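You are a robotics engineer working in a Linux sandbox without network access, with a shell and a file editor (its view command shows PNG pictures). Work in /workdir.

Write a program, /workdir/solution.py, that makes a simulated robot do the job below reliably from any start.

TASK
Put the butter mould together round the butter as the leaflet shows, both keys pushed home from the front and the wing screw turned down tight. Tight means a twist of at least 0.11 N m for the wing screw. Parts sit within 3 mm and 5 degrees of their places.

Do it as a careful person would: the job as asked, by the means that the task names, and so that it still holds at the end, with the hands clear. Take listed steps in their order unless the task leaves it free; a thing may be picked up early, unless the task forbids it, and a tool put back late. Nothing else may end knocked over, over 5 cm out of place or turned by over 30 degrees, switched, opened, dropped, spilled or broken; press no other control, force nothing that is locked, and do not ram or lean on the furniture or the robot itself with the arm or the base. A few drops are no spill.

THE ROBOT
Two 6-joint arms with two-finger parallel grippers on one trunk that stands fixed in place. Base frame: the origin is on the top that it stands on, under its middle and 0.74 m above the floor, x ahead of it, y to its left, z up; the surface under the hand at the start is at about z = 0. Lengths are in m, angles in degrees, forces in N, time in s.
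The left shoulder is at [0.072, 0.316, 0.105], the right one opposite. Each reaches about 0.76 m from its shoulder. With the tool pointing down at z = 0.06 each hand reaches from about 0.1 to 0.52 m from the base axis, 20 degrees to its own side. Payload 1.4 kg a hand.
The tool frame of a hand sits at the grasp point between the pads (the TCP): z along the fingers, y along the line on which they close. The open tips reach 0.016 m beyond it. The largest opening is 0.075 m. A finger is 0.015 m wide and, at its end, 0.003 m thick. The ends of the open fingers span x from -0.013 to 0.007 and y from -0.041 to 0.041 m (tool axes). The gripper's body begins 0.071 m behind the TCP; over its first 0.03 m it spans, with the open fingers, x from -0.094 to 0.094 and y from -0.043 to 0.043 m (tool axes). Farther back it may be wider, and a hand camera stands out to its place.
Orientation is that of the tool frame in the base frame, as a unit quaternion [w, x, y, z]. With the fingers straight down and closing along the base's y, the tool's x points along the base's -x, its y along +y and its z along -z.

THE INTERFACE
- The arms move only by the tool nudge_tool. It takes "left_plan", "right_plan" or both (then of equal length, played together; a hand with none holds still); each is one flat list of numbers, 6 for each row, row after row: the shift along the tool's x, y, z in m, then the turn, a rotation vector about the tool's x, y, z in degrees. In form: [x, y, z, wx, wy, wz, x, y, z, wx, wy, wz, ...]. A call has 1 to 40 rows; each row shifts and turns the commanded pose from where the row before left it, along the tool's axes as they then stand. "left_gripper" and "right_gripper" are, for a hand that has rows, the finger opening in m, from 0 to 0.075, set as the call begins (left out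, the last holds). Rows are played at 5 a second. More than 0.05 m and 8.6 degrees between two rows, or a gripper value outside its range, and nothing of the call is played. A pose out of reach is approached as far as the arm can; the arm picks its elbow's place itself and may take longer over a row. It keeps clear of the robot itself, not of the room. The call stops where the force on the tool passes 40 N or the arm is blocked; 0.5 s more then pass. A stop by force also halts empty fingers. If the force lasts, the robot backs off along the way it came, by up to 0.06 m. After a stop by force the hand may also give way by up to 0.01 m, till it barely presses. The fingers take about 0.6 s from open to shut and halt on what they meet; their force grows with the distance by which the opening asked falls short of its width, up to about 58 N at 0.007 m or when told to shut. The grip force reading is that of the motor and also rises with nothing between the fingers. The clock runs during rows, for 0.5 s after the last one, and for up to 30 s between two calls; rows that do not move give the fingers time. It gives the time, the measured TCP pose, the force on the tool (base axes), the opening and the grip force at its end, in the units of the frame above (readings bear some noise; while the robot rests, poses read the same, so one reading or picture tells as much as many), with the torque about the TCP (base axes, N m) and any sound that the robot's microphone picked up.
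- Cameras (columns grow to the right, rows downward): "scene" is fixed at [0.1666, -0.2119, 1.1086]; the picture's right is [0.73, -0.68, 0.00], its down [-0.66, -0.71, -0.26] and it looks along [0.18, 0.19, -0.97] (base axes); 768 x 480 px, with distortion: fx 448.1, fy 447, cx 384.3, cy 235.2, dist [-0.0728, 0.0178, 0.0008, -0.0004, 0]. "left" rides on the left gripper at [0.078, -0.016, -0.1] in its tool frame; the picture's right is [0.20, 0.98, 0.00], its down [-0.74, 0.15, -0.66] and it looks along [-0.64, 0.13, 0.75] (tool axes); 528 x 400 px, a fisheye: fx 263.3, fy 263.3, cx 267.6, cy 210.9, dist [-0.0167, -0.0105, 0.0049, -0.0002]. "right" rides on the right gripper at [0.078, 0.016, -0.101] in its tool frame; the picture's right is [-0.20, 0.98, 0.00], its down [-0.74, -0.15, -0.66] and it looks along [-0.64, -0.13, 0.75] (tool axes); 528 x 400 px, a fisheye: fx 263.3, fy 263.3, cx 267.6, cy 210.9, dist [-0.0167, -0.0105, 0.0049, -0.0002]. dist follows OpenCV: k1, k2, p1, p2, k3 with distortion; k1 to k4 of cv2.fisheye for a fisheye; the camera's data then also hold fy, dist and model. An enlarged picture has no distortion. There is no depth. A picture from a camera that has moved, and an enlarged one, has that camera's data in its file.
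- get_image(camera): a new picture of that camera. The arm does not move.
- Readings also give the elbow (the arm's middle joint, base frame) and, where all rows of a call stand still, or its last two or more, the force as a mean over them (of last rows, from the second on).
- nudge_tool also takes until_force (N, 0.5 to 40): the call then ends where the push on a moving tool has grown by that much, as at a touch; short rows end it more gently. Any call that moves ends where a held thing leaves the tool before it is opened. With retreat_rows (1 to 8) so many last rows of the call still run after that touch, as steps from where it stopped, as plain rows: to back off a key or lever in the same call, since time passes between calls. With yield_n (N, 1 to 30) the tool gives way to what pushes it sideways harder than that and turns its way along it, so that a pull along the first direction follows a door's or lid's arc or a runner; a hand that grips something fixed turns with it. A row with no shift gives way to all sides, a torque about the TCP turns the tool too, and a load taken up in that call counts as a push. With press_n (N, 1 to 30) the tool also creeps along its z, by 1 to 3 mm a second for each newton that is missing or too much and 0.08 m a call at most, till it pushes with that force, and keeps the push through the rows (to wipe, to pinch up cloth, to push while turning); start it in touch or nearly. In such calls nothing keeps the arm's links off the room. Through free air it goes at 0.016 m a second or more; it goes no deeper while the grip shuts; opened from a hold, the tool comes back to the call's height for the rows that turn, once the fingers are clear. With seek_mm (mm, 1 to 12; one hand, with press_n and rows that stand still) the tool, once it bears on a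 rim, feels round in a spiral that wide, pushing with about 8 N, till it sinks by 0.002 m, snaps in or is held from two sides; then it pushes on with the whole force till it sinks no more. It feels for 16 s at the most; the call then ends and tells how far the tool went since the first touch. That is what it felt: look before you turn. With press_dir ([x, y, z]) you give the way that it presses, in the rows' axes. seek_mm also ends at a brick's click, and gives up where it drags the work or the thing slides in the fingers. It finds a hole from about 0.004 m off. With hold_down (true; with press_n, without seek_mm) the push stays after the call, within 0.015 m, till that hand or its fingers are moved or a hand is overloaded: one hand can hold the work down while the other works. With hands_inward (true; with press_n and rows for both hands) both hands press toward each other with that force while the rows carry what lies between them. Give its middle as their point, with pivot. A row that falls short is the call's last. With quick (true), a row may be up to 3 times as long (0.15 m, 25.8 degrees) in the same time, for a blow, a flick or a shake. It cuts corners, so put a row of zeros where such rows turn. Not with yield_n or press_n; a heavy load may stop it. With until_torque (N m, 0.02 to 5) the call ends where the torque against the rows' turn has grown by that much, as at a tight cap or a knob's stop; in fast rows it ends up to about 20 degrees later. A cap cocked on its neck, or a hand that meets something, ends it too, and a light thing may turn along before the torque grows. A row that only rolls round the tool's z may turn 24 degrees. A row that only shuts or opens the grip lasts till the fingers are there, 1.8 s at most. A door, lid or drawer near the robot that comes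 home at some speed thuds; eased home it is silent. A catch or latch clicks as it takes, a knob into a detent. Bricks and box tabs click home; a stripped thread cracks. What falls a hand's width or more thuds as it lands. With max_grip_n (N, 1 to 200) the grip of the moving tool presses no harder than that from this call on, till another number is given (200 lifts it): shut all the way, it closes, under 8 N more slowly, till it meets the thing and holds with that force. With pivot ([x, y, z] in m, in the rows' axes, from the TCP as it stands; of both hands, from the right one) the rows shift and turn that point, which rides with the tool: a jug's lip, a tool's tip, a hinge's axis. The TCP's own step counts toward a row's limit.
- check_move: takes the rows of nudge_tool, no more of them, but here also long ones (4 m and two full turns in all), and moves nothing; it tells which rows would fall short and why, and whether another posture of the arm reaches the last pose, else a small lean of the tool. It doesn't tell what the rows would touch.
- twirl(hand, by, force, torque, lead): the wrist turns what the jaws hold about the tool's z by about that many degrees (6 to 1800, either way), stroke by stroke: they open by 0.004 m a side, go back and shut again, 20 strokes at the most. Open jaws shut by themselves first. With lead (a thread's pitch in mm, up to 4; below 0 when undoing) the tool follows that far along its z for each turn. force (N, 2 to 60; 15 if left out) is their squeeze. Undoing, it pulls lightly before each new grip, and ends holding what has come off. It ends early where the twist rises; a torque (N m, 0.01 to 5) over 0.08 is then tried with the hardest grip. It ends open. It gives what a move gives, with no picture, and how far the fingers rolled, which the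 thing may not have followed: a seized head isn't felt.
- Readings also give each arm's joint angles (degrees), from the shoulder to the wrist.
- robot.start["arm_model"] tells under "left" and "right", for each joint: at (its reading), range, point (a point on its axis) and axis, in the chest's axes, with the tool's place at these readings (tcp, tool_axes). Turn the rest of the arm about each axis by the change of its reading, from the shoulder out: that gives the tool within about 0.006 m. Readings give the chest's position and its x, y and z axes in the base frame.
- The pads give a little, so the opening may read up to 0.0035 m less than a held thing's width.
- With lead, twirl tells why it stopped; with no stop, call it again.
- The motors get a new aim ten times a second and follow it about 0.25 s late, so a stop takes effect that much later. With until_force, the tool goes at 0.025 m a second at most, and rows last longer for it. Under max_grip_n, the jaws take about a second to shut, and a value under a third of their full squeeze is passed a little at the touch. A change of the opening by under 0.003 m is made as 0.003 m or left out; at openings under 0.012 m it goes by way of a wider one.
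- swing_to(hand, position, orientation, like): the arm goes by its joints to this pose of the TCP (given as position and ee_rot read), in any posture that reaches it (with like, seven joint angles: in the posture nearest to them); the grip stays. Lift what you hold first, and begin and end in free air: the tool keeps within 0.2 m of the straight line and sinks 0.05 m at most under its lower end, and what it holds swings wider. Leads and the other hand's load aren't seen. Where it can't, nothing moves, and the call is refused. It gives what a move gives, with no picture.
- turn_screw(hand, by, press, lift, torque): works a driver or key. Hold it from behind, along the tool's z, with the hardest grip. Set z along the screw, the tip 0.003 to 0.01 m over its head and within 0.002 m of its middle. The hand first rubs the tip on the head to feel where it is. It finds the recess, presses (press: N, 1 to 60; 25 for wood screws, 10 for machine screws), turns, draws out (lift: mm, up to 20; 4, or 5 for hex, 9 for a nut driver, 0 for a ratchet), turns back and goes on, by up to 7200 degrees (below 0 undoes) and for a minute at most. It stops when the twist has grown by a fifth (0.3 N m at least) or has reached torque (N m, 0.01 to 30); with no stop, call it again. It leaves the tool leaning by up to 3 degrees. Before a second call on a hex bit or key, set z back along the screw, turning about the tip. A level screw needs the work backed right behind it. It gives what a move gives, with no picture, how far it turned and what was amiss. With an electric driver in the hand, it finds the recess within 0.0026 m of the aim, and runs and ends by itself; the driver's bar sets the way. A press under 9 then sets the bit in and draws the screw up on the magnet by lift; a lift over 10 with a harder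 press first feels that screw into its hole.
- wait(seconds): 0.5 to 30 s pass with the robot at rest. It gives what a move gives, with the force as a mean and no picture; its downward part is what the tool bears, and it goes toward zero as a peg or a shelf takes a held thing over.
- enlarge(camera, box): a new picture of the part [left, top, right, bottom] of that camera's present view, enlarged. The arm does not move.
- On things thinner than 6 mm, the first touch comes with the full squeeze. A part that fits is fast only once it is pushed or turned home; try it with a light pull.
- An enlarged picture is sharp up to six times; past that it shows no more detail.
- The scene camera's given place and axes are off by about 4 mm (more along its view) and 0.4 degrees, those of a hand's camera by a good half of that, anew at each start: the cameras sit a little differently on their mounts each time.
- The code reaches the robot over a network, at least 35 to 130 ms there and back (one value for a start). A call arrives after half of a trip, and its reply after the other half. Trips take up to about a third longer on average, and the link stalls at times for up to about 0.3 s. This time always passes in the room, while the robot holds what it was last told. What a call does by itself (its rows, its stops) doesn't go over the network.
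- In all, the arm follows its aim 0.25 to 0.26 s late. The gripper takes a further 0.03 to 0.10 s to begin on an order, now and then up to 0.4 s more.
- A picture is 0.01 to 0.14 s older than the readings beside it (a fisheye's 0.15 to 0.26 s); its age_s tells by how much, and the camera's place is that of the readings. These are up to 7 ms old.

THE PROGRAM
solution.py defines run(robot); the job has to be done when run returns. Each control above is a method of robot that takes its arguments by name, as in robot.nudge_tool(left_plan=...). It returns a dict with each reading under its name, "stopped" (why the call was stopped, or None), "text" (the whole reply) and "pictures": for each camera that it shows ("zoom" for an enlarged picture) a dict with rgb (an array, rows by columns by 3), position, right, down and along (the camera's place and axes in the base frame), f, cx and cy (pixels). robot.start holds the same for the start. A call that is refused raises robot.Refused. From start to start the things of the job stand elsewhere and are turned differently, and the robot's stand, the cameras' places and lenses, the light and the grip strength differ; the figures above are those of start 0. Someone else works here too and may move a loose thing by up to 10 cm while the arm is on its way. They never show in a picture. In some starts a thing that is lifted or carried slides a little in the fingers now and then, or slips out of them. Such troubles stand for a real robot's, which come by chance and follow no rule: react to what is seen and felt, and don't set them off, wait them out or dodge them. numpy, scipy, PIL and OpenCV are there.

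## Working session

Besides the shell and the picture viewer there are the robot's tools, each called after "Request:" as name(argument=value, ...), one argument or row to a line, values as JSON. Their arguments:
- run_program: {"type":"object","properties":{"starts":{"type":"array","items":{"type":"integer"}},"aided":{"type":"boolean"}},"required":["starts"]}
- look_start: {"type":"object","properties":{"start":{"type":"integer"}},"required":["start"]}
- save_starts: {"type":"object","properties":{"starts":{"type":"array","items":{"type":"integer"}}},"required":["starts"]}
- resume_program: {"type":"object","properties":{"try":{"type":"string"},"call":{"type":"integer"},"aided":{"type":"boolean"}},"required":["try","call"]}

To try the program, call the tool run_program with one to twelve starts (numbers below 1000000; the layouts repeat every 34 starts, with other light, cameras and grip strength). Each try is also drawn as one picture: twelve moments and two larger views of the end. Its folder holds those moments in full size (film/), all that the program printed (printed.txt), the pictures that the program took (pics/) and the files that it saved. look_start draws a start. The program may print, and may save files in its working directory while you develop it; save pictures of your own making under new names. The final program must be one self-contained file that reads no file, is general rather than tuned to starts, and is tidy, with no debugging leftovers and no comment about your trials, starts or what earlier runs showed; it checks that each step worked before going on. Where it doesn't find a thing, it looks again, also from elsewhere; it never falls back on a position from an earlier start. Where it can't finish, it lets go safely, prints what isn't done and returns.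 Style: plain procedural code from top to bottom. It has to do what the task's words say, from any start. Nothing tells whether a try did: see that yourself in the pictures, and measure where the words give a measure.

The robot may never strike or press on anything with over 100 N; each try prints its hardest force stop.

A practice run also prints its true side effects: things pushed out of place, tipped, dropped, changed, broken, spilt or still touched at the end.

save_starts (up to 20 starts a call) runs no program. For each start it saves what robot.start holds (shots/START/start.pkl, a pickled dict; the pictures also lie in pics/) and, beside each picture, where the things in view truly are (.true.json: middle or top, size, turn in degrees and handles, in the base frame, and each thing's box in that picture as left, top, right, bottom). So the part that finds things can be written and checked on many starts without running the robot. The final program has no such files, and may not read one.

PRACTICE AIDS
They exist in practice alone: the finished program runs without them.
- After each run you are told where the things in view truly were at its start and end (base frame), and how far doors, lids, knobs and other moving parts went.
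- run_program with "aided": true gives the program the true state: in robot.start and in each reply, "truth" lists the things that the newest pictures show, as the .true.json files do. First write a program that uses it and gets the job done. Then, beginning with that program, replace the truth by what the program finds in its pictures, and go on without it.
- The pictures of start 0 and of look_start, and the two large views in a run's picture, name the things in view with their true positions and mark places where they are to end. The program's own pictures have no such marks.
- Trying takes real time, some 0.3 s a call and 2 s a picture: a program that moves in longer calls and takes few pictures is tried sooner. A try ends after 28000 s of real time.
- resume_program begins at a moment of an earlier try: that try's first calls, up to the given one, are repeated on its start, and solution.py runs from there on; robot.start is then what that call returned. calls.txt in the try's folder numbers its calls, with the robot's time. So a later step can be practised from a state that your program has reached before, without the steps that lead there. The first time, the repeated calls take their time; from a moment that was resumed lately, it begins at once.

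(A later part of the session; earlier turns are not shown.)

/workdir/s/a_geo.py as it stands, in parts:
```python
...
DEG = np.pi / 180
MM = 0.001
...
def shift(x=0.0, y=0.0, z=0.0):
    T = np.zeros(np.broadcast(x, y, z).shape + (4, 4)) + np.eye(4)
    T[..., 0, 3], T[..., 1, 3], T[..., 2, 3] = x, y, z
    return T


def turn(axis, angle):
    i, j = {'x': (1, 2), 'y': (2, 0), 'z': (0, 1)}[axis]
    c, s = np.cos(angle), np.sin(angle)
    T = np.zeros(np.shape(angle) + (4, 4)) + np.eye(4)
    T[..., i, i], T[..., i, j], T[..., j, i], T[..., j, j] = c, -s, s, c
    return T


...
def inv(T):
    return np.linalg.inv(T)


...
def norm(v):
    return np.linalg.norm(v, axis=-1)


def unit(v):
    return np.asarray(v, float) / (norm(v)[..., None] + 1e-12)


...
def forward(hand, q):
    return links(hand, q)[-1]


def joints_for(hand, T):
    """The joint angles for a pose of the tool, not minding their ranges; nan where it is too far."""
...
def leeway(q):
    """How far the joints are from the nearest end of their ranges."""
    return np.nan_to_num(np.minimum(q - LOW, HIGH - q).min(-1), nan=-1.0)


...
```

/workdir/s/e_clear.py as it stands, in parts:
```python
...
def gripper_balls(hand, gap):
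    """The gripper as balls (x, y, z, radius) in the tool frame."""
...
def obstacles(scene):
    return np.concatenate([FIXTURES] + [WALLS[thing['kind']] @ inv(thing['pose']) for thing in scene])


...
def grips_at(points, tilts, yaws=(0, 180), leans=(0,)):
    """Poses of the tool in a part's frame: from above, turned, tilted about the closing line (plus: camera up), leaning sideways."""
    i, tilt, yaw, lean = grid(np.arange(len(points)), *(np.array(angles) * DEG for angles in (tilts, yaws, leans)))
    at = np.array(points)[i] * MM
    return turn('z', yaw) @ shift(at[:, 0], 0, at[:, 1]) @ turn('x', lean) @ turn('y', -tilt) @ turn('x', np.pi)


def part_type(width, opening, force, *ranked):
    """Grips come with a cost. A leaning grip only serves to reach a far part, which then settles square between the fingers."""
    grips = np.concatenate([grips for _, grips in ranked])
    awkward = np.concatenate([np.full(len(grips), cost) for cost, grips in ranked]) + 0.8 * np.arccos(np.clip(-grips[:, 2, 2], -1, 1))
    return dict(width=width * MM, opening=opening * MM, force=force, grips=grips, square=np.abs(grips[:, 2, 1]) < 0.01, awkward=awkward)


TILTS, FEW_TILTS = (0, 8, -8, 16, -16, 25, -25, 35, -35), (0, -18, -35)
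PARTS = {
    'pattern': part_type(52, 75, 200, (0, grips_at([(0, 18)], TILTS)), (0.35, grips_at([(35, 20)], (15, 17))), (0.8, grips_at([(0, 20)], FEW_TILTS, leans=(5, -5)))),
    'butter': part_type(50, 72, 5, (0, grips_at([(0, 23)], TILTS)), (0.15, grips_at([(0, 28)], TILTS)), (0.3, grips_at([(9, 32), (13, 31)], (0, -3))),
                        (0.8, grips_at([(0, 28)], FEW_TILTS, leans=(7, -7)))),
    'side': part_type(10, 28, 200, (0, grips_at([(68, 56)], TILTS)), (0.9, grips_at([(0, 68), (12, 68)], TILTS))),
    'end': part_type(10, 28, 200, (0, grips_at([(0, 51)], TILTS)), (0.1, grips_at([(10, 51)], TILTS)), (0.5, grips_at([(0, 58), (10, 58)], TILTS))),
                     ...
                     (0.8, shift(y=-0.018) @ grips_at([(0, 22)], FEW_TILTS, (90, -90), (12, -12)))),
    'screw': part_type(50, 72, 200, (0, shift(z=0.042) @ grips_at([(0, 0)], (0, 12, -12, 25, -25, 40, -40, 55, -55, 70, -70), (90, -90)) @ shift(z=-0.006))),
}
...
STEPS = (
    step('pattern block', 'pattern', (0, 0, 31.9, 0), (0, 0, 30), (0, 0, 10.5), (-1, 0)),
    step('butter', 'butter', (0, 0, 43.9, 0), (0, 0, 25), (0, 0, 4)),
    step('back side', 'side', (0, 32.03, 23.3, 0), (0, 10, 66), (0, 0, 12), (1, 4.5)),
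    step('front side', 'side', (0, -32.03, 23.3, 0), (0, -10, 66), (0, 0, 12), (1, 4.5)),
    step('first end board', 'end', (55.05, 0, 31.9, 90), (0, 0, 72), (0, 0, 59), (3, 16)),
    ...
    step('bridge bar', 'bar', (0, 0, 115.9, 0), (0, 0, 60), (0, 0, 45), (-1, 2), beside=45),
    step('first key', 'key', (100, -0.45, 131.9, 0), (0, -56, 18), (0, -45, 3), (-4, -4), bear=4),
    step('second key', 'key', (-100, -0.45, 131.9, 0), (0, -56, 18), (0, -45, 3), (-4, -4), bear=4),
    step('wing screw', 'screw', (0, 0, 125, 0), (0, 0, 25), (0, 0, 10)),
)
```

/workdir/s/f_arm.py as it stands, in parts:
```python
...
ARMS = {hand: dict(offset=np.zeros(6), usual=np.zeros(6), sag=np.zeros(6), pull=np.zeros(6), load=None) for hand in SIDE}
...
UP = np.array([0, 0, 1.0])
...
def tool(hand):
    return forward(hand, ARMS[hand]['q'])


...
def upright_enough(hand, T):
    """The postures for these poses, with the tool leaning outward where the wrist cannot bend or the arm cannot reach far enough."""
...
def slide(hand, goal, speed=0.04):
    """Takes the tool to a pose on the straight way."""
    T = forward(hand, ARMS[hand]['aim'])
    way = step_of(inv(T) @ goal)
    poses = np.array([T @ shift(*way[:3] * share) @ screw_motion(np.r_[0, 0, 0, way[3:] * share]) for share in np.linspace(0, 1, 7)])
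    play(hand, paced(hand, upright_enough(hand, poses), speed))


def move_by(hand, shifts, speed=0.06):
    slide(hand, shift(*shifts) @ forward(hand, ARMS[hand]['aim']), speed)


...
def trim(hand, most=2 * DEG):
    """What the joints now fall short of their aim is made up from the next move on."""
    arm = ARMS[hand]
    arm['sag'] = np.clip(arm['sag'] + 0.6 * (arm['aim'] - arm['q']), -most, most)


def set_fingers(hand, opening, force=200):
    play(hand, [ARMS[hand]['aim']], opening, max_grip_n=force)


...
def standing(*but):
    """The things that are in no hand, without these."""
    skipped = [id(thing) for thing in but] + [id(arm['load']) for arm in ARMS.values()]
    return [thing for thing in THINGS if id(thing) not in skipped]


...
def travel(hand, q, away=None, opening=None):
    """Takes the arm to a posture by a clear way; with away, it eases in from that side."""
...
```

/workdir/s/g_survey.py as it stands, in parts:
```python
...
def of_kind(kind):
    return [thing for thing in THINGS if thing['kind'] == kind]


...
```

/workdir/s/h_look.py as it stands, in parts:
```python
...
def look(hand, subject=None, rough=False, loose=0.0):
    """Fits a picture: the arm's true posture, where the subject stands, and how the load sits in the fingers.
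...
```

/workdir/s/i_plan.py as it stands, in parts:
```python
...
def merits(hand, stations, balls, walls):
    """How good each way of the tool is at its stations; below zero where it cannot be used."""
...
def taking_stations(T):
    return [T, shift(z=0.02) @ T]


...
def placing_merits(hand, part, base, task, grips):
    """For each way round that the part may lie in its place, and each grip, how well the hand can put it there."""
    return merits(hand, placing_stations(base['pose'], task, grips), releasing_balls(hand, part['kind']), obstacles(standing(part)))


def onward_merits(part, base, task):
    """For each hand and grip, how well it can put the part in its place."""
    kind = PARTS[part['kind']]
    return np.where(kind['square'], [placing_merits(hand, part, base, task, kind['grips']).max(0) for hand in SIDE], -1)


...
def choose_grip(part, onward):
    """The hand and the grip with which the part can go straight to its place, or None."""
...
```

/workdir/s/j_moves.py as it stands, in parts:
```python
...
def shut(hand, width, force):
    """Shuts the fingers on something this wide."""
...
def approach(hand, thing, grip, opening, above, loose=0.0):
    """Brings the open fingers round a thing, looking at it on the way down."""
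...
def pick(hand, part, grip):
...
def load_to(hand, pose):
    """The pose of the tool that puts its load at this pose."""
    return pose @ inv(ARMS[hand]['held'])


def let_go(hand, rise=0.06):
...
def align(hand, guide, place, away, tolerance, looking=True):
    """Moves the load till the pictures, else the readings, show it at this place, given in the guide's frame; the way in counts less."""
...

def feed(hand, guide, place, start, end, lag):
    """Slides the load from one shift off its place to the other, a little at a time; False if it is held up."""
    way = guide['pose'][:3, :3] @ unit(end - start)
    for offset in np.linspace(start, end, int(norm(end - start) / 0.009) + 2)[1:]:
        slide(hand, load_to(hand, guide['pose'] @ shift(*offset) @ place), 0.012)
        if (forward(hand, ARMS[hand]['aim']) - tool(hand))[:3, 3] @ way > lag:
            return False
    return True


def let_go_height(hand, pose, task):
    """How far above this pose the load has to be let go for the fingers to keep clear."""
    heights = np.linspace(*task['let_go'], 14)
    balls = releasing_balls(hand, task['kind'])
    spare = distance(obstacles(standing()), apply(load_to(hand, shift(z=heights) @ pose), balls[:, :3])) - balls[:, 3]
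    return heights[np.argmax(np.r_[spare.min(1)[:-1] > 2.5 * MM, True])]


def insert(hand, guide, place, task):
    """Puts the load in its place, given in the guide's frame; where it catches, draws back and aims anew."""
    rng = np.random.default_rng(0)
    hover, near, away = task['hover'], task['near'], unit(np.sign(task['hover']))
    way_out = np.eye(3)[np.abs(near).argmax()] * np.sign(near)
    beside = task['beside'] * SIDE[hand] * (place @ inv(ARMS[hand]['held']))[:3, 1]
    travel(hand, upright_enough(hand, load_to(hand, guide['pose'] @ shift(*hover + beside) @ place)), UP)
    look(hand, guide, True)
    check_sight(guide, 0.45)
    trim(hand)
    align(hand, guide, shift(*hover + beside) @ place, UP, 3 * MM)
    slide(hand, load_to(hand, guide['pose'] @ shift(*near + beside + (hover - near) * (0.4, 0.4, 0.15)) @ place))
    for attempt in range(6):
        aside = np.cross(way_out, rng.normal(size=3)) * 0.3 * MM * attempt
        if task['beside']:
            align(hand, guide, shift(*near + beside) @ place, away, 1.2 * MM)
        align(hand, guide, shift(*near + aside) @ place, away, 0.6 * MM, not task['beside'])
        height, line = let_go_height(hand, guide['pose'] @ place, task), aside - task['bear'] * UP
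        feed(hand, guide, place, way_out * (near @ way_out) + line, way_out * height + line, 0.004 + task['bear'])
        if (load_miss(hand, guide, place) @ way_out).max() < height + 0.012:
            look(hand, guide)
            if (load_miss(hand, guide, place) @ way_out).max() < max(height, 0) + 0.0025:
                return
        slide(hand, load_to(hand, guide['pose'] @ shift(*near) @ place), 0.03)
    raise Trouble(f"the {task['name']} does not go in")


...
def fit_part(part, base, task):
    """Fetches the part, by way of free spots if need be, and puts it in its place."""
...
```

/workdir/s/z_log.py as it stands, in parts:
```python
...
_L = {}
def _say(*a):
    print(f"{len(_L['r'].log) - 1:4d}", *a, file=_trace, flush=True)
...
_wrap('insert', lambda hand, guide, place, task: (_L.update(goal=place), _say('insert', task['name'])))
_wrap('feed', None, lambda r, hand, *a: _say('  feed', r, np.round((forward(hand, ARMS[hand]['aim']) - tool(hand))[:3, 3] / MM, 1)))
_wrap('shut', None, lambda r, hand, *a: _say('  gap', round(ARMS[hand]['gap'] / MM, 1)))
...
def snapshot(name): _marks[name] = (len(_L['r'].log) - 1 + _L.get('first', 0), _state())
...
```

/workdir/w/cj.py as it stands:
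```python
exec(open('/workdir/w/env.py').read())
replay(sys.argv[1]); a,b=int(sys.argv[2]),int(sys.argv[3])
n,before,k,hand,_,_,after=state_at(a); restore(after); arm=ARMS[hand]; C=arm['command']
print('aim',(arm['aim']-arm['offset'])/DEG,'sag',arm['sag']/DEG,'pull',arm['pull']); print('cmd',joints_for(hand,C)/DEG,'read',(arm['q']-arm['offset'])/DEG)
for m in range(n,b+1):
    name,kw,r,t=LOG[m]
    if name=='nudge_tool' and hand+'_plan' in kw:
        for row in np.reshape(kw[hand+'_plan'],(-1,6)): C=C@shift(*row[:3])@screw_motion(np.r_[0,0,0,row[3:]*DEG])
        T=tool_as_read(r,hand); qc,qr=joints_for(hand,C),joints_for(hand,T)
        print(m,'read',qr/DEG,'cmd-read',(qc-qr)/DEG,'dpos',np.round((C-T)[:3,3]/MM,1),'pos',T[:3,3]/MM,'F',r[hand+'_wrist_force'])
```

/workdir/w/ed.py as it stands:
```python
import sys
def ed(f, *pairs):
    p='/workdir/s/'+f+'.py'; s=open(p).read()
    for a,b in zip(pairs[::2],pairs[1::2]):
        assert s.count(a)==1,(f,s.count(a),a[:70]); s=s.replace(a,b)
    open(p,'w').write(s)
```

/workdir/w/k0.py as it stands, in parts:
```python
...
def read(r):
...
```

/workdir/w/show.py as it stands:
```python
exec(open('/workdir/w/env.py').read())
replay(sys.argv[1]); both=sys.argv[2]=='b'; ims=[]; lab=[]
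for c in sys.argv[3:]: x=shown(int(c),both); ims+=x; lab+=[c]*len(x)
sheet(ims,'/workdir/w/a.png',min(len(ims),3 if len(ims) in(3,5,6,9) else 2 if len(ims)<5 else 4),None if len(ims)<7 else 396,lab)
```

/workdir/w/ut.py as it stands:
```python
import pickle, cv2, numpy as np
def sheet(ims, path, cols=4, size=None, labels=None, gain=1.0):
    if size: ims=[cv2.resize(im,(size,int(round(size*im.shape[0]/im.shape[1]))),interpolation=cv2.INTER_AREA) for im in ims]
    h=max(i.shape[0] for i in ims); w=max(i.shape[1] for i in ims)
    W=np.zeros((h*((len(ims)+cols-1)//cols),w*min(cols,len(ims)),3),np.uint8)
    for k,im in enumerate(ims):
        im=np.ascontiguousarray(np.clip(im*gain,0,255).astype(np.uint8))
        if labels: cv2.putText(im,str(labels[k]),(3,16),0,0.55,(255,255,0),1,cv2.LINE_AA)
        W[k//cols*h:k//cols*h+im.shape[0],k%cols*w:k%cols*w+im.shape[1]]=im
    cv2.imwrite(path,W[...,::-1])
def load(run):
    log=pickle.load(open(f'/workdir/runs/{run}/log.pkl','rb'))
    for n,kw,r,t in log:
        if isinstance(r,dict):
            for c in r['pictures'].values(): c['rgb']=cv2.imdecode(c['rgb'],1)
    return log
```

```bash
cd /workdir && ./tr 021_start3 75 | cut -c1-120 | sed -n '7,30p'; python3 w/cj.py 021_start3 29 37
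```

```text
 15 l | load m0.67/351 slip [-0. 0.1 -2.3] [-1.9 -0. 0.3]
 15 insert first key
 19 l base m0.79/148 shift [2.4 2.4 0.3] | load m0.70/351 off [-2.5 -58.6 16.7] [-0.5 0.5 -0.1]
 22 l base m0.57/64 shift [0.1 0.3 -0.6] | load m0.69/352 off [0. -55.8 17.5] [0.2 -0.2 -0.2]
 26 l base m0.62/161 shift [-0.3 -0.5 -1.2] | load m0.73/342 off [-0.8 -44.5 2.1] [0.3 0.2 0.2]
 29 l base m0.63/163 shift [0. 0.3 0.2] | load m0.71/346 off [0.4 -44.9 3.2] [-0.1 -0.1 0.3]
 34 feed False [-8. -2.6 -5.1]
 38 l base m0.61/161 shift [-0.5 0.4 -0.2] | load m0.71/351 off [-1. -44.6 3.3] [0.8 0.1 -0.6]
 41 l base m0.60/163 shift [-0.1 0.6 -0.3] | load m0.71/351 off [-0.4 -45.6 2.7] [-0.3 0.1 0.2]
 47 feed False [-8.2 -2.9 -6.]
 49 l base m0.69/270 shift [1.9 0.1 -0.5] | load m0.73/148 off [-0.2 -6.3 1.5] [-2.4 0.4 0.1]
 53 l base m0.63/165 shift [-0.8 1. 0.3] | load m0.71/340 off [-0.3 -44. 4.] [0.2 0.2 -0.1]
 56 l base m0.63/164 shift [-0.1 -0.6 0.1] | load m0.70/346 off [2.4 -44.9 3.6] [-0.3 -0.3 -0.4]
 59 l base m0.60/161 shift [0.2 0.6 -0.4] | load m0.70/352 off [-0. -45.1 4.2] [1.1 -0.1 0.2]
 62 l base m0.62/165 shift [-0.6 0.8 0.1] | load m0.71/344 off [-0.4 -45.6 2.9] [-0.7 0.3 -0.1]
 65 l base m0.62/156 shift [1. -0.1 -0.6] | load m0.70/350 off [1.7 -45.7 4.5] [0.2 -0.4 0.6]
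 68 l base m0.63/165 shift [-0.6 0.8 0.3] | load m0.70/346 off [-0.2 -45.2 3.2] [-0.2 -0. -0.]
 72 feed False [-8.2 -3.2 -5.2]
 76 l base m0.62/170 shift [-0.5 0.3 0.2] | load m0.69/338 off [-0.8 -44.7 2.6] [0.4 0.2 -0.4]
 79 l base m0.63/169 shift [0.7 0.5 -0.3] | load m0.70/333 off [1.2 -45.4 1.1] [-0.6 -0.2 0.1]
 82 l base m0.62/169 shift [-1.2 0.2 0.4] | load m0.69/339 off [-0.5 -45.1 1.9] [0.5 0.2 -0.6]
 85 l base m0.62/167 shift [0.1 0.6 -0.3] | load m0.70/338 off [0.8 -45.8 1.7] [-0.4 -0.2 0.2]
 88 l base m0.60/172 shift [-1.4 0.7 0.9] | load m0.69/334 off [-2.6 -43.7 2.7] [0.5 0.5 -0.4]
 91 l base m0.64/170 shift [1.7 -0.2 -0.8] | load m0.69/332 off [1.8 -45.5 1.] [-0.8 -0.1 0.4]
aim [ -8.06  -9.31  14.79  69.73  -3.13 -30.02] sag [ 0.24  0.19 -0.37  0.37 -0.03  0.32] pull [-1. -1.  1. -1.  1. -1.]
cmd [ -8.07  -9.82  15.03  69.5   -2.71 -30.15] read [ -8.11  -9.51  14.91  69.69  -3.31 -30.15]
30 read [ -8.98 -11.3   17.01  68.44  -3.91 -30.7 ] cmd-read [-0.07 -0.22  1.02 -0.19  0.18 -0.18] dpos [-3.2 -0.4 -4. ] pos [302.8 250.4 156.6] F [3.2, 0.0, 5.3]
31 read [ -9.87 -12.72  18.12  68.82  -4.11 -31.3 ] cmd-read [-0.17 -0.31  1.09  1.08  0.19 -0.55] dpos [-8.8 -0.1 -4.5] pos [295.5 248.  156.6] F [3.9, -0.5, 4.3]
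32 read [-10.93 -14.3   19.19  68.92  -4.47 -32.32] cmd-read [-0.16 -0.23  1.13  1.48  0.33 -0.57] dpos [-10.6   0.   -5.2] pos [289.4 245.  157.3] F [3.7, 1.0, 6.0]
33 read [-12.11 -15.91  20.35  69.02  -4.97 -33.44] cmd-read [-0.11 -0.11  1.04  1.92  0.62 -0.57] dpos [-12.   -0.1  -5.4] pos [283.  242.2 157.5] F [5.0, 0.8, 4.7]
34 read [-13.18 -17.53  21.51  69.33  -5.26 -34.46] cmd-read [-0.24  0.06  0.89  2.21  0.68 -0.73] dpos [-12.6  -0.5  -5.4] pos [275.7 239.7 157.5] F [2.7, 2.2, 5.0]
35 read [ -7.9   -8.53  14.55  69.82  -3.   -29.6 ] cmd-read [ 0.28  0.12 -0.7  -0.41  0.36  0.54] dpos [ 4.2 -0.   3.1] pos [308.5 252.4 156.8] F [-3.6, -1.0, -3.1]
36 read [ -8.    -9.1   14.6   69.9   -2.8  -29.63] cmd-read [-0.14 -0.69  0.43 -0.47  0.16 -0.36] dpos [-0.3 -1.3  1. ] pos [307.3 251.5 158.9] F [2.5, -0.1, 2.3]
```

```bash
cd /workdir && cat > w/e1.py <<'E'
exec(open('/workdir/w/ed.py').read())
s=open('/workdir/s/j_moves.py').read()
a=s.index('def feed('); b=s.index('def let_go_height')
s=s[:a]+'''def feed(hand, guide, place, start, end, bear):
    """Slides the load from one shift off its place to the other, a little at a time, till it is held up."""
    way, length = guide['pose'][:3, :3] @ unit(end - start), norm(end - start)
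    for share in np.linspace(0, 1, int(length / 0.009) + 2)[1:]:
        offset = start + share * (end - start) - np.interp(share, (0.45, 0.75), (bear, 0)) * UP
        slide(hand, load_to(hand, guide['pose'] @ shift(*offset) @ place), 0.012)
        if (forward(hand, ARMS[hand]['aim']) - tool(hand))[:3, 3] @ way > 0.004 + 2 * bear:
            return


'''+s[b:]
open('/workdir/s/j_moves.py','w').write(s)
ed('j_moves', """        height, line = let_go_height(hand, guide['pose'] @ place, task), aside - task['bear'] * UP
        feed(hand, guide, place, way_out * (near @ way_out) + line, way_out * height + line, 0.004 + task['bear'])
""","""        height = let_go_height(hand, guide['pose'] @ place, task)
        feed(hand, guide, place, way_out * (near @ way_out) + aside, way_out * height + aside, task['bear'])
""")
E
python3 w/e1.py; cat > w/x2.py <<'E'
def finish():
    base = of_kind('base')[0]; task = STEPS[8]; part = of_kind('key')[0]
    onward = onward_merits(part, base, task); hand, grip = choose_grip(part, onward)
    pick(hand, part, grip); place = task['places'][0]
    task['let_go'][:] = -0.008
    hover, near, away = task['hover'], task['near'], unit(np.sign(task['hover'])); guide = base; _L['goal'] = place
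    travel(hand, upright_enough(hand, load_to(hand, guide['pose'] @ shift(*hover) @ place)), UP)
    look(hand, guide, True); trim(hand)
    align(hand, guide, shift(*hover) @ place, UP, 3 * MM)
    align(hand, guide, shift(*near) @ place, away, 0.8 * MM)
    feed(hand, guide, place, near * (0, 1, 0), np.array((0, 0.008, 0)), task['bear'])
    look(hand, guide)
    snapshot('in')
    let_go(hand); part.update(on=base, pose=base['pose'] @ place)
    look(hand, part, False, 3.0)
    snapshot('loose')
    G = shift(y=-0.0095) @ grips_at([(0, 28.5)], TILTS)
    m = merits(hand, taking_stations(base['pose'] @ place @ G), gripper_balls(hand, 0.07), obstacles(standing())); _say(m)
    approach(hand, base, place @ G[m.argmax()], 0.07, 0.025)
    look(hand, part, False, 3.0)
    shut(hand, 0.034, 200)
    look(hand, part, False, 3.0)
    set_fingers(hand, 0.06); move_by(hand, 0.04 * UP)
    look(hand, part, False, 3.0)
E
./mk resume 019_start3 'first key' w/x2.py
```

```text
call 430
```

Request:
resume_program(
  try="019_start3",
  call=430,
)

```text
start 3: the program ran to its end; ended at 592 s after 54 calls; force stops 0; side effects: none; picture: runs/022_start3/film.png
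truly, at the start (base frame, m): mould base middle [0.427, 0.103, 0.078], turned -163.0 degrees; pattern block middle [0.514, -0.143, 0.006], turned -89.0 degrees; block of butter middle [0.339, -0.143, 0.021], turned 94.0 degrees; pressing block middle [0.441, -0.317, 0.017], turned 161.0 degrees; long side middle [0.452, 0.367, 0.037], turned -84.0 degrees; end board middle [0.372, 0.359, 0.033], turned -84.0 degrees; wooden key middle [0.182, -0.159, 0.009], turned -92.0 degrees; long side middle [0.491, 0.371, 0.037], turned -84.0 degrees; end board middle [0.412, 0.363, 0.033], turned -84.0 degrees; wooden key middle [0.318, -0.362, 0.009], turned 80.0 degrees; bridge bar middle [0.137, 0.028, 0.008], turned -69.0 degrees; wing screw middle [0.533, 0.376, 0.032], turned -84.0 degrees; drying block middle [0.453, 0.367, 0.01], turned -84.0 degrees; butter slab middle [0.348, -0.097, 0.003], turned -88.0 degrees; leaflet middle [0.697, -0.275, 0.133], turned -91.0 degrees
truly, at the end (base frame, m): mould base middle [0.276, 0.142, 0.078], turned 109.0 degrees; long side middle [0.246, 0.132, 0.056], turned 109.0 degrees; end board middle [0.258, 0.194, 0.06], turned -161.0 degrees; wooden key middle [0.244, 0.238, 0.142], turned 109.0 degrees; long side middle [0.306, 0.153, 0.056], turned 109.0 degrees; end board middle [0.294, 0.09, 0.06], turned 19.0 degrees; wooden key middle [0.318, -0.362, 0.009], turned 80.0 degrees; bridge bar middle [0.276, 0.142, 0.125], turned -71.0 degrees; wing screw middle [0.533, 0.376, 0.032], turned -84.0 degrees; drying block middle [0.453, 0.367, 0.01], turned -84.0 degrees; butter slab middle [0.348, -0.097, 0.003], turned -88.0 degrees
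calls 55 real s 94 cpu 2
```

```bash
cd /workdir && ./tr 022_start3 16 | cut -c1-140; python3 w/cj.py 022_start3 25 34 | cut -c1-170; python3 w/show.py 022_start3 z 34 39 48 51 55
```

```text
 8 gap 13.2
 12 l | load m0.67/353 slip [0. 0.3 -0.4] [-1.7 -0.1 0.2]
 16 l base m0.61/68 shift [0.7 1. -1.] | load m0.68/350 off [-2.7 -58.3 17.3] [-0.6 0.1 -1.]
 19 l base m0.57/69 shift [1.3 0.6 -0.3] | load m0.69/352 off [-0.3 -55.7 18.2] [0.2 -0.1 0.6]
 22 l base m0.62/170 shift [-1.1 -0. -0.8] | load m0.71/334 off [-1.4 -43.9 2.1] [0.5 0. 0.1]
 25 l base m0.61/165 shift [0.7 0.8 -0.4] | load m0.70/343 off [0.2 -45.3 2.5] [-0.2 0.2 0.4]
 31 feed None [-7.3 -2.8 -1.9]
 33 l base m0.71/323 shift [0.1 -0.2 -0.4] | load m0.77/162 off [0.5 -0.8 1.2] [-1.4 -0.3 -0.2]
 38 l key m0.76/206 shift [-2.1 0.5 0.] at (100.4,-1.2,132.2,-0.2)
 38 [-1. -1. -1. -1. 2.31 -1. -1. 2.12 2.62 -1. -1. 2.29 2.69 -1. -1. 2.3 2.86 -1.]
 41 l base m0.82/459 shift [-2.5 -1.9 -0.6]
 44 l base m0.83/556 shift [0.6 -0.6 -0.1]
 47 l key m0.79/267 shift [-0.5 -1. -0.3] at (99.9,-1.1,132.5,-0.3)
 48 gap 33.2
 50 l key m0.80/264 shift [-0.2 -0.5 -0.4] at (100.0,-0.6,132.5,-0.8)
 54 l key m0.77/233 shift [0.6 0.7 -0.7] at (99.8,-0.7,132.3,0.7)
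aim [ -7.94  -9.57  15.48  69.14  -3.15 -30.33] sag [ 0.58 -0.02 -0.04 -0.    0.26  0.65] pull [-1. -1.  1. -1.  1. -1.]
cmd [ -7.61 -10.29  16.04  68.53  -2.45 -30.13] read [ -7.81  -9.85  15.8   68.8   -3.01 -30.32]
26 read [ -8.68 -11.73  17.76  67.59  -3.42 -30.58] cmd-read [-0.08 -0.2   1.14  0.01  0.38 -0.29] dpos [-4.5 -0.9 -4.7] pos [303.3 250.3 155.2] F [3.8, 1.1, 6.0]
27 read [ -9.5  -13.57  19.09  68.04  -3.69 -31.36] cmd-read [-0.34 -0.    1.07  1.26 -0.05 -0.58] dpos [-9.2 -0.1 -5.8] pos [294.7 248.4 155.6] F [4.3, 1.8, 5.4]
28 read [-10.78 -15.16  20.2   68.29  -4.18 -32.56] cmd-read [-0.21 -0.01  0.99  1.72  0.2  -0.52] dpos [-10.8   0.3  -5.5] pos [287.8 244.9 156. ] F [6.5, 1.6, 6.4]
29 read [-12.29 -16.53  21.25  69.98  -4.3  -33.94] cmd-read [ 0.04 -0.16  0.51  1.12  0.09 -0.37] dpos [-6.5  1.1 -2.3] pos [274.9 240.9 155. ] F [3.6, -0.1, 2.5]
30 read [-13.73 -17.75  22.06  71.39  -4.41 -35.39] cmd-read [ 0.15 -0.47  0.48  0.62 -0.07 -0.24] dpos [-4.3  1.7 -1. ] pos [264.2 237.1 154.7] F [3.5, 0.8, 4.1]
31 read [-15.09 -19.06  22.71  70.85  -5.8  -36.92] cmd-read [ 0.08 -0.69  0.84  1.87  1.05 -0.13] dpos [-11.8   0.2  -2.4] pos [263.1 235.4 156.1] F [5.5, 1.9, 3.4]
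34 read [-15.13 -19.64  23.25  71.72  -5.63 -36.75] cmd-read [ 0.11 -0.11  0.3   1.    0.87 -0.31] dpos [-5.7 -0.9 -1.3] pos [257.  236.5 155. ] F [0.0, 2.1, -0.1]
```

View /workdir/w/a.png

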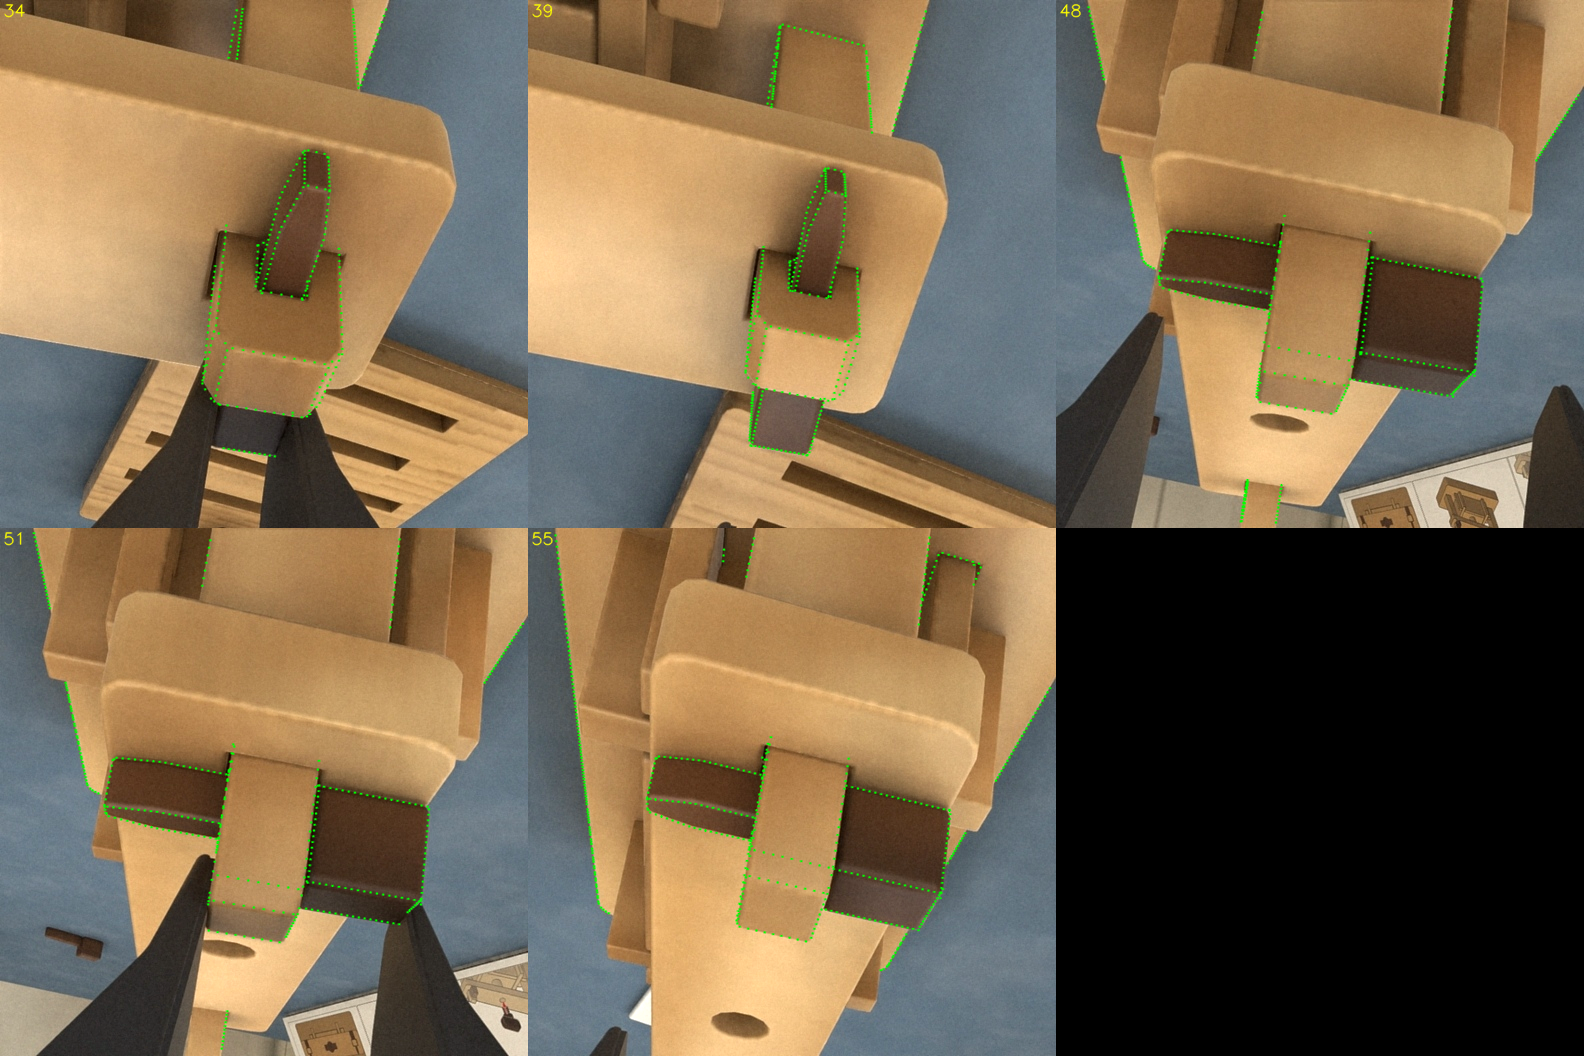

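```bash
cd /workdir && cat > w/x3.py <<'E'
def finish():
    base = of_kind('base')[0]; task = STEPS[8]; part = of_kind('key')[0]; place = task['places'][0]; hand = 'left'; arm = ARMS[hand]
    part['pose'] = base['pose'] @ place
    grip = PARTS['key']['grips'][onward_merits(part, base, task)[0].argmax()]
    approach(hand, base, place @ grip, 0.036, 0.03)
    shut(hand, 0.014, 200)
    for k in range(4):
        move_by(hand, -0.004 * base['pose'][:3, 1], 0.012); _say('pull lag', (forward(hand, arm['aim']) - tool(hand))[:3, 3] @ base['pose'][:3, :3] / MM)
        look(hand, part, False, 4.0)
E
./mk resume 022_start3 'end' w/x3.py
```

```text
call 484
```

Request:
resume_program(
  try="022_start3",
  call=484,
)

```text
start 3: the program ran to its end; ended at 608 s after 20 calls; force stops 0; side effects: mould key0 is still touched; picture: runs/023_start3/film.png
truly, at the start (base frame, m): mould base middle [0.427, 0.103, 0.078], turned -163.0 degrees; pattern block middle [0.514, -0.143, 0.006], turned -89.0 degrees; block of butter middle [0.339, -0.143, 0.021], turned 94.0 degrees; pressing block middle [0.441, -0.317, 0.017], turned 161.0 degrees; long side middle [0.452, 0.367, 0.037], turned -84.0 degrees; end board middle [0.372, 0.359, 0.033], turned -84.0 degrees; wooden key middle [0.182, -0.159, 0.009], turned -92.0 degrees; long side middle [0.491, 0.371, 0.037], turned -84.0 degrees; end board middle [0.412, 0.363, 0.033], turned -84.0 degrees; wooden key middle [0.318, -0.362, 0.009], turned 80.0 degrees; bridge bar middle [0.137, 0.028, 0.008], turned -69.0 degrees; wing screw middle [0.533, 0.376, 0.032], turned -84.0 degrees; drying block middle [0.453, 0.367, 0.01], turned -84.0 degrees; butter slab middle [0.348, -0.097, 0.003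], turned -88.0 degrees; leaflet middle [0.697, -0.275, 0.133], turned -91.0 degrees
truly, at the end (base frame, m): mould base middle [0.276, 0.142, 0.078], turned 109.0 degrees; pressing block middle [0.277, 0.143, 0.093], turned -71.0 degrees; long side middle [0.246, 0.132, 0.056], turned 109.0 degrees; end board middle [0.258, 0.194, 0.06], turned -161.0 degrees; wooden key middle [0.255, 0.24, 0.142], turned 108.0 degrees; end board middle [0.294, 0.09, 0.06], turned 19.0 degrees; wooden key middle [0.318, -0.362, 0.009], turned 80.0 degrees; bridge bar middle [0.277, 0.142, 0.125], turned -71.0 degrees; wing screw middle [0.533, 0.376, 0.032], turned -84.0 degrees; drying block middle [0.453, 0.367, 0.01], turned -84.0 degrees; butter slab middle [0.348, -0.097, 0.003], turned -88.0 degrees
calls 21 real s 30 cpu 1
```

```bash
cd /workdir && ./tr 023_start3 16 | cut -c1-140
```

```text
 3 l base m0.75/461 shift [0.5 1.5 -1.6]
 6 l base m0.76/554 shift [0.9 0.9 0.]
 8 gap 13.2
 9 pull lag [-0.14 -0.6 0.04]
 11 l key m0.76/155 shift [-2.4 0.7 0.3] at (99.8,-2.4,132.5,-0.7)
 12 pull lag [-0.15 -2.19 0.18]
 14 l key m0.75/149 shift [-2.4 0.2 0.7] at (99.7,-4.9,132.3,-0.8)
 15 pull lag [-0.55 -2.31 0.36]
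 17 l key m0.55/187 shift [-0.5 -0.2 -2.9] at (98.9,-4.4,134.8,0.2)
 18 pull lag [-0.24 -2.79 0.38]
 20 l key m0.47/216 shift [-2.3 0.3 -0.] at (99.2,-6.9,134.6,0.5)
```

```bash
cd /workdir
cat > w/t15.py <<'E'
exec(open('/workdir/w/env.py').read())
for z in (0.152,0.158,0.166,0.175):
    print('z',z)
    for r in np.arange(0.14,0.40,0.03):
        yaw=np.arange(-180,180,2)*DEG
        T=shift(0.06+r,0.3,z)@turn('z',yaw)@turn('x',np.pi)
        q=joints_for('left',T); out=[]
        for m in (0.5,2.5):
            ok=leeway(q)>m*DEG
            out.append(''.join('#' if o else '.' for o in ok[::5]))
        print(f'{r:.2f}',*out, 'j4 max/min', np.round([np.nanmax(q[np.abs(q[:,5])<2.05,3])/DEG,np.nanmin(q[:,3])/DEG],1))
E
python3 w/t15.py
```

```text
z 0.152
0.14 #########...................######## #####...........................#### j4 max/min [92.  84.8]
0.17 ############.............########### ##########.................######### j4 max/min [88.3 82.9]
0.20 #############...........############ #############...........############ j4 max/min [85.4 81.9]
0.23 #############...........############ #############...........############ j4 max/min [83.3 81.5]
0.26 #############...........############ #############...........############ j4 max/min [82.  81.5]
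0.29 #############...........############ #############...........############ j4 max/min [83.3 81.5]
0.32 #############...........############ ..###########...........###########. j4 max/min [85.6 81.5]
0.35 .....########...........########.... ........#####...........#####....... j4 max/min [89.2 82.1]
0.38 ..........###...........###......... ............#...........#........... j4 max/min [95.1 83.4]
z 0.158
0.14 ######.........................##### .................................... j4 max/min [93.2 86.1]
0.17 ###########...............########## #######.......................###### j4 max/min [89.5 84.3]
0.20 #############...........############ ###########...............########## j4 max/min [86.7 83.2]
0.23 #############...........############ #############...........############ j4 max/min [84.6 82.9]
0.26 #############...........############ #############...........############ j4 max/min [83.4 82.9]
0.29 #############...........############ #############...........############ j4 max/min [84.7 82.9]
0.32 #############...........############ ......#######...........#######..... j4 max/min [87.1 82.9]
0.35 .......######...........######...... ..........###...........###......... j4 max/min [90.8 83.5]
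0.38 ...........##...........##.......... .................................... j4 max/min [97.1 84.9]
z 0.166
0.14 .................................... .................................... j4 max/min [94.7 87.8]
0.17 ########.....................####### .................................... j4 max/min [91.2 86.1]
0.20 ############.............########### ######.........................##### j4 max/min [88.4 85. ]
0.23 #############...........############ ##########.................######### j4 max/min [86.4 84.7]
0.26 #############...........############ #############...........############ j4 max/min [85.3 84.7]
0.29 #############...........############ .......######...........######...... j4 max/min [86.7 84.7]
0.32 ......#######...........#######..... ...........##...........##.......... j4 max/min [89.1 84.8]
0.35 ..........###...........###......... .................................... j4 max/min [93.1 85.3]
0.38 .................................... .................................... j4 max/min [100.2  86.8]
z 0.175
0.14 .................................... .................................... j4 max/min [96.5 89.8]
0.17 .................................... .................................... j4 max/min [93.1 88.1]
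0.20 ######.........................##### .................................... j4 max/min [90.4 87.1]
0.23 ##########.................######### .................................... j4 max/min [88.4 86.8]
0.26 #############...........############ .................................... j4 max/min [87.4 86.8]
0.29 ........#####...........#####....... .................................... j4 max/min [88.9 86.8]
0.32 ............#...........#........... .................................... j4 max/min [91.5 86.8]
0.35 .................................... .................................... j4 max/min [95.7 87.5]
0.38 .................................... .................................... j4 max/min [104.2  89. ]
```

```bash
cd /workdir && cat > w/e1.py <<'E'
exec(open('/workdir/w/ed.py').read())
s=open('/workdir/s/e_clear.py').read()
s=s.replace("(0, -45, 3), (-4, -4), bear=4)","(0, -45, 3), (-7, -7), bear=4)")
open('/workdir/s/e_clear.py','w').write(s)
ed('e_clear', """    'screw': part_type(50, 72, 200, (0, shift(z=0.042) @ grips_at([(0, 0)], (0, 12, -12, 25, -25, 40, -40, 55, -55, 70, -70), (90, -90)) @ shift(z=-0.006))),""",
"""    'screw': part_type(50, 72, 200, (0, WING_GRIPS @ shift(z=0.006)), (0.5, WING_GRIPS @ shift(z=-0.006))),""",
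"PARTS = {\n", "WING_GRIPS = shift(z=0.042) @ grips_at([(0, 0)], (0, 6, -6, 12, -12, 25, -25, 40, -40, 55, -55, 70, -70), (90, -90))\nPARTS = {\n",
"(0, 0, 125, 0), (0, 0, 25), (0, 0, 10)),", "(0, 0, 128, 0), (0, 0, 22), (0, 0, 8), (0, 0)),")
ed('z_log', "_say('  feed', r, np", "_say('  feed', np")
E
python3 w/e1.py; cat > w/x4.py <<'E'
def finish():
    base = of_kind('base')[0]; task = STEPS[8]; part = of_kind('key')[0]
    part.update(task=task['name'], pose=base['pose'] @ task['places'][0])
    fit_part(of_kind('key')[1], base, STEPS[9])
    snapshot('screw')
    task = STEPS[10]; part = of_kind('screw')[0]; guide = of_kind('bar')[0]
    onward = onward_merits(part, base, task); hand, grip = choose_grip(part, onward)
    pick(hand, part, grip)
    m = placing_merits(hand, part, base, task, grip[None]); _say(m.T)
    place = inv(guide['pose']) @ base['pose'] @ task['places'][m.argmax()]; _L['goal'] = place
    hover, near = task['hover'], task['near']
    travel(hand, upright_enough(hand, load_to(hand, guide['pose'] @ shift(*hover) @ place)), UP)
    look(hand, guide, True); trim(hand)
    align(hand, guide, shift(*hover) @ place, UP, 3 * MM)
    align(hand, guide, shift(*near) @ place, UP, 0.6 * MM)
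    for z in (0.002, -0.003, -0.008):
        slide(hand, load_to(hand, guide['pose'] @ shift(z=z) @ place), 0.012)
        look(hand, guide)
        _say((forward(hand, ARMS[hand]['aim']) - tool(hand))[:3, 3] / MM)
        if (tool(hand) - forward(hand, ARMS[hand]['aim']))[2, 3] > 0.004: break
E
./mk resume 022_start3 loose w/x4.py
```

```text
call 468
```

Request:
resume_program(
  try="022_start3",
  call=468,
)

```text
start 3: the program ran to its end; ended at 662 s after 91 calls; force stops 0; side effects: mould screw is still touched; picture: runs/024_start3/film.png
truly, at the start (base frame, m): mould base middle [0.427, 0.103, 0.078], turned -163.0 degrees; pattern block middle [0.514, -0.143, 0.006], turned -89.0 degrees; block of butter middle [0.339, -0.143, 0.021], turned 94.0 degrees; pressing block middle [0.441, -0.317, 0.017], turned 161.0 degrees; long side middle [0.452, 0.367, 0.037], turned -84.0 degrees; end board middle [0.372, 0.359, 0.033], turned -84.0 degrees; wooden key middle [0.182, -0.159, 0.009], turned -92.0 degrees; long side middle [0.491, 0.371, 0.037], turned -84.0 degrees; end board middle [0.412, 0.363, 0.033], turned -84.0 degrees; wooden key middle [0.318, -0.362, 0.009], turned 80.0 degrees; bridge bar middle [0.137, 0.028, 0.008], turned -69.0 degrees; wing screw middle [0.533, 0.376, 0.032], turned -84.0 degrees; drying block middle [0.453, 0.367, 0.01], turned -84.0 degrees; butter slab middle [0.348, -0.097, 0.003], turned -88.0 degrees; leaflet middle [0.697, -0.275, 0.133], turned -91.0 degrees
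truly, at the end (base frame, m): mould base middle [0.276, 0.142, 0.078], turned 109.0 degrees; pressing block middle [0.277, 0.143, 0.093], turned -71.0 degrees; long side middle [0.246, 0.132, 0.056], turned 109.0 degrees; end board middle [0.258, 0.194, 0.06], turned -161.0 degrees; wooden key middle [0.245, 0.238, 0.142], turned 109.0 degrees; long side middle [0.306, 0.152, 0.056], turned 109.0 degrees; end board middle [0.294, 0.09, 0.06], turned 19.0 degrees; wooden key middle [0.31, 0.048, 0.142], turned 107.0 degrees; bridge bar middle [0.276, 0.142, 0.125], turned -71.0 degrees; wing screw middle [0.277, 0.142, 0.154], turned 168.0 degrees; butter slab middle [0.348, -0.097, 0.003], turned -88.0 degrees; drying block middle [0.453, 0.367, 0.01], turned -84.0 degrees
calls 92 real s 134 cpu 4
```

```bash
cd /workdir && ./tr 024_start3 60 | cut -c1-130
```

```text
 0 STEP second key
 0 pick right key (308.5,-358.0,0.0,78.3) grip [0. -18. 19.] tilt -30 lean 0
 4 r key m0.63/391 shift [-2.4 0.7 0.]
 7 r key m0.68/408 shift [-0.8 -0.3 0.2]
 9 gap 13.2
 13 r | load m0.70/340 slip [-0.1 0.2 1.6] [0.8 0.1 -0.2]
 13 insert second key
 16 r base m0.58/159 shift [-1.2 -2.2 -3.1] | load m0.68/339 off [1.4 -56. 7.3] [1.6 0.1 -0.6]
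 19 r base m0.65/135 shift [-1. -0.7 1.1] | load m0.69/339 off [0.5 -56.3 15.] [0.2 -0. 0.2]
 23 r base m0.62/222 shift [0.3 2.2 -1.] | load m0.67/259 off [-1.5 -46.5 3.3] [-0.7 -0.2 0.4]
 26 r base m0.63/228 shift [-1. -0. 0.9] | load m0.64/254 off [-0.1 -45.1 3.] [-0.1 0.1 0.2]
 32 feed [-6.7 -2.2 -1.6]
 34 r base m0.69/273 shift [0.8 0.1 -0.2] | load m0.65/157 off [0.4 -0.8 2.] [-1.2 0.1 -0.]
 39 r key m0.67/221 shift [-1.9 -0.6 2.4] at (-100.3,-1.2,132.3,-1.5)
 39 pick left screw (520.6,377.3,5.0,-84.2) grip [-0. 1. 36.] tilt -12 lean 0
 43 l screw m0.84/355 shift [-3.8 2.9 -2.7]
 46 l screw m0.80/379 shift [1.7 0.3 0.4]
 49 l screw m0.82/382 shift [-0.1 0.4 -0.2]
 52 l screw m0.82/380 shift [0.1 0.1 -0.1]
 54 gap 48.4
 58 l | load m0.81/431 slip [-0.1 -0.4 -1.] [1. 0. 0.]
 58 [[-1. 2.42 3. 3. 3. 3. 3. 2.59 -1. -1. -1. -1.]]
 61 l bar m0.76/342 shift [0.7 0. -6.4] | load m0.79/434 off [1.5 5.2 14.4] [1. -0.2 0.7]
 64 l bar m0.65/330 shift [-0.5 -0.2 -1.] | load m0.80/430 off [0.4 1.5 20.7] [0.6 -0.2 0.]
 67 l bar m0.74/310 shift [0.1 0.2 3.2] | load m0.79/434 off [-0.2 -1.2 11.6] [-1.7 0.8 -0.2]
 70 l bar m0.69/303 shift [0.2 -0.6 -0.9] | load m0.77/436 off [-0.9 0.7 7.4] [-0.1 0.2 0.2]
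 73 l bar m0.74/314 shift [0.3 -0.5 0.1] | load m0.79/434 off [0.2 0.8 8.1] [0.3 -0.2 0.1]
 76 l bar m0.73/303 shift [0.1 -0.1 -1.3] | load m0.77/434 off [0.1 -0.9 6.7] [-0.2 0.2 -0.]
 79 l bar m0.70/311 shift [-0.1 -0.3 -0.2] | load m0.78/432 off [0.2 0.7 8.] [0.2 -0.2 0.1]
 82 l bar m0.73/314 shift [-0.2 -0.7 0.2] | load m0.77/432 off [0.4 -0.5 8.3] [-0.2 0.1 -0.1]
 85 l bar m0.61/304 shift [0. 0. 0.] | load m0.77/433 off [0.2 0.7 2.8] [0.2 0.6 0.4]
 85 [0.16 0.05 -0.36]
 88 l bar m0.69/311 shift [1.2 -0.3 -0.4] | load m0.79/425 off [0.1 1.8 0.4] [0.8 0. -0.4]
 88 [0.16 0.12 -3.25]
 91 l bar m0.68/315 shift [-1.3 -0.4 -0.] | load m0.79/415 off [0.1 1.6 -0.8] [1.1 0.5 0.2]
 91 [1.12 1.03 -5.53]
```

```bash
cd /workdir && python3 w/show.py 024_start3 b 53 83 92
```

```text
(no output)
```

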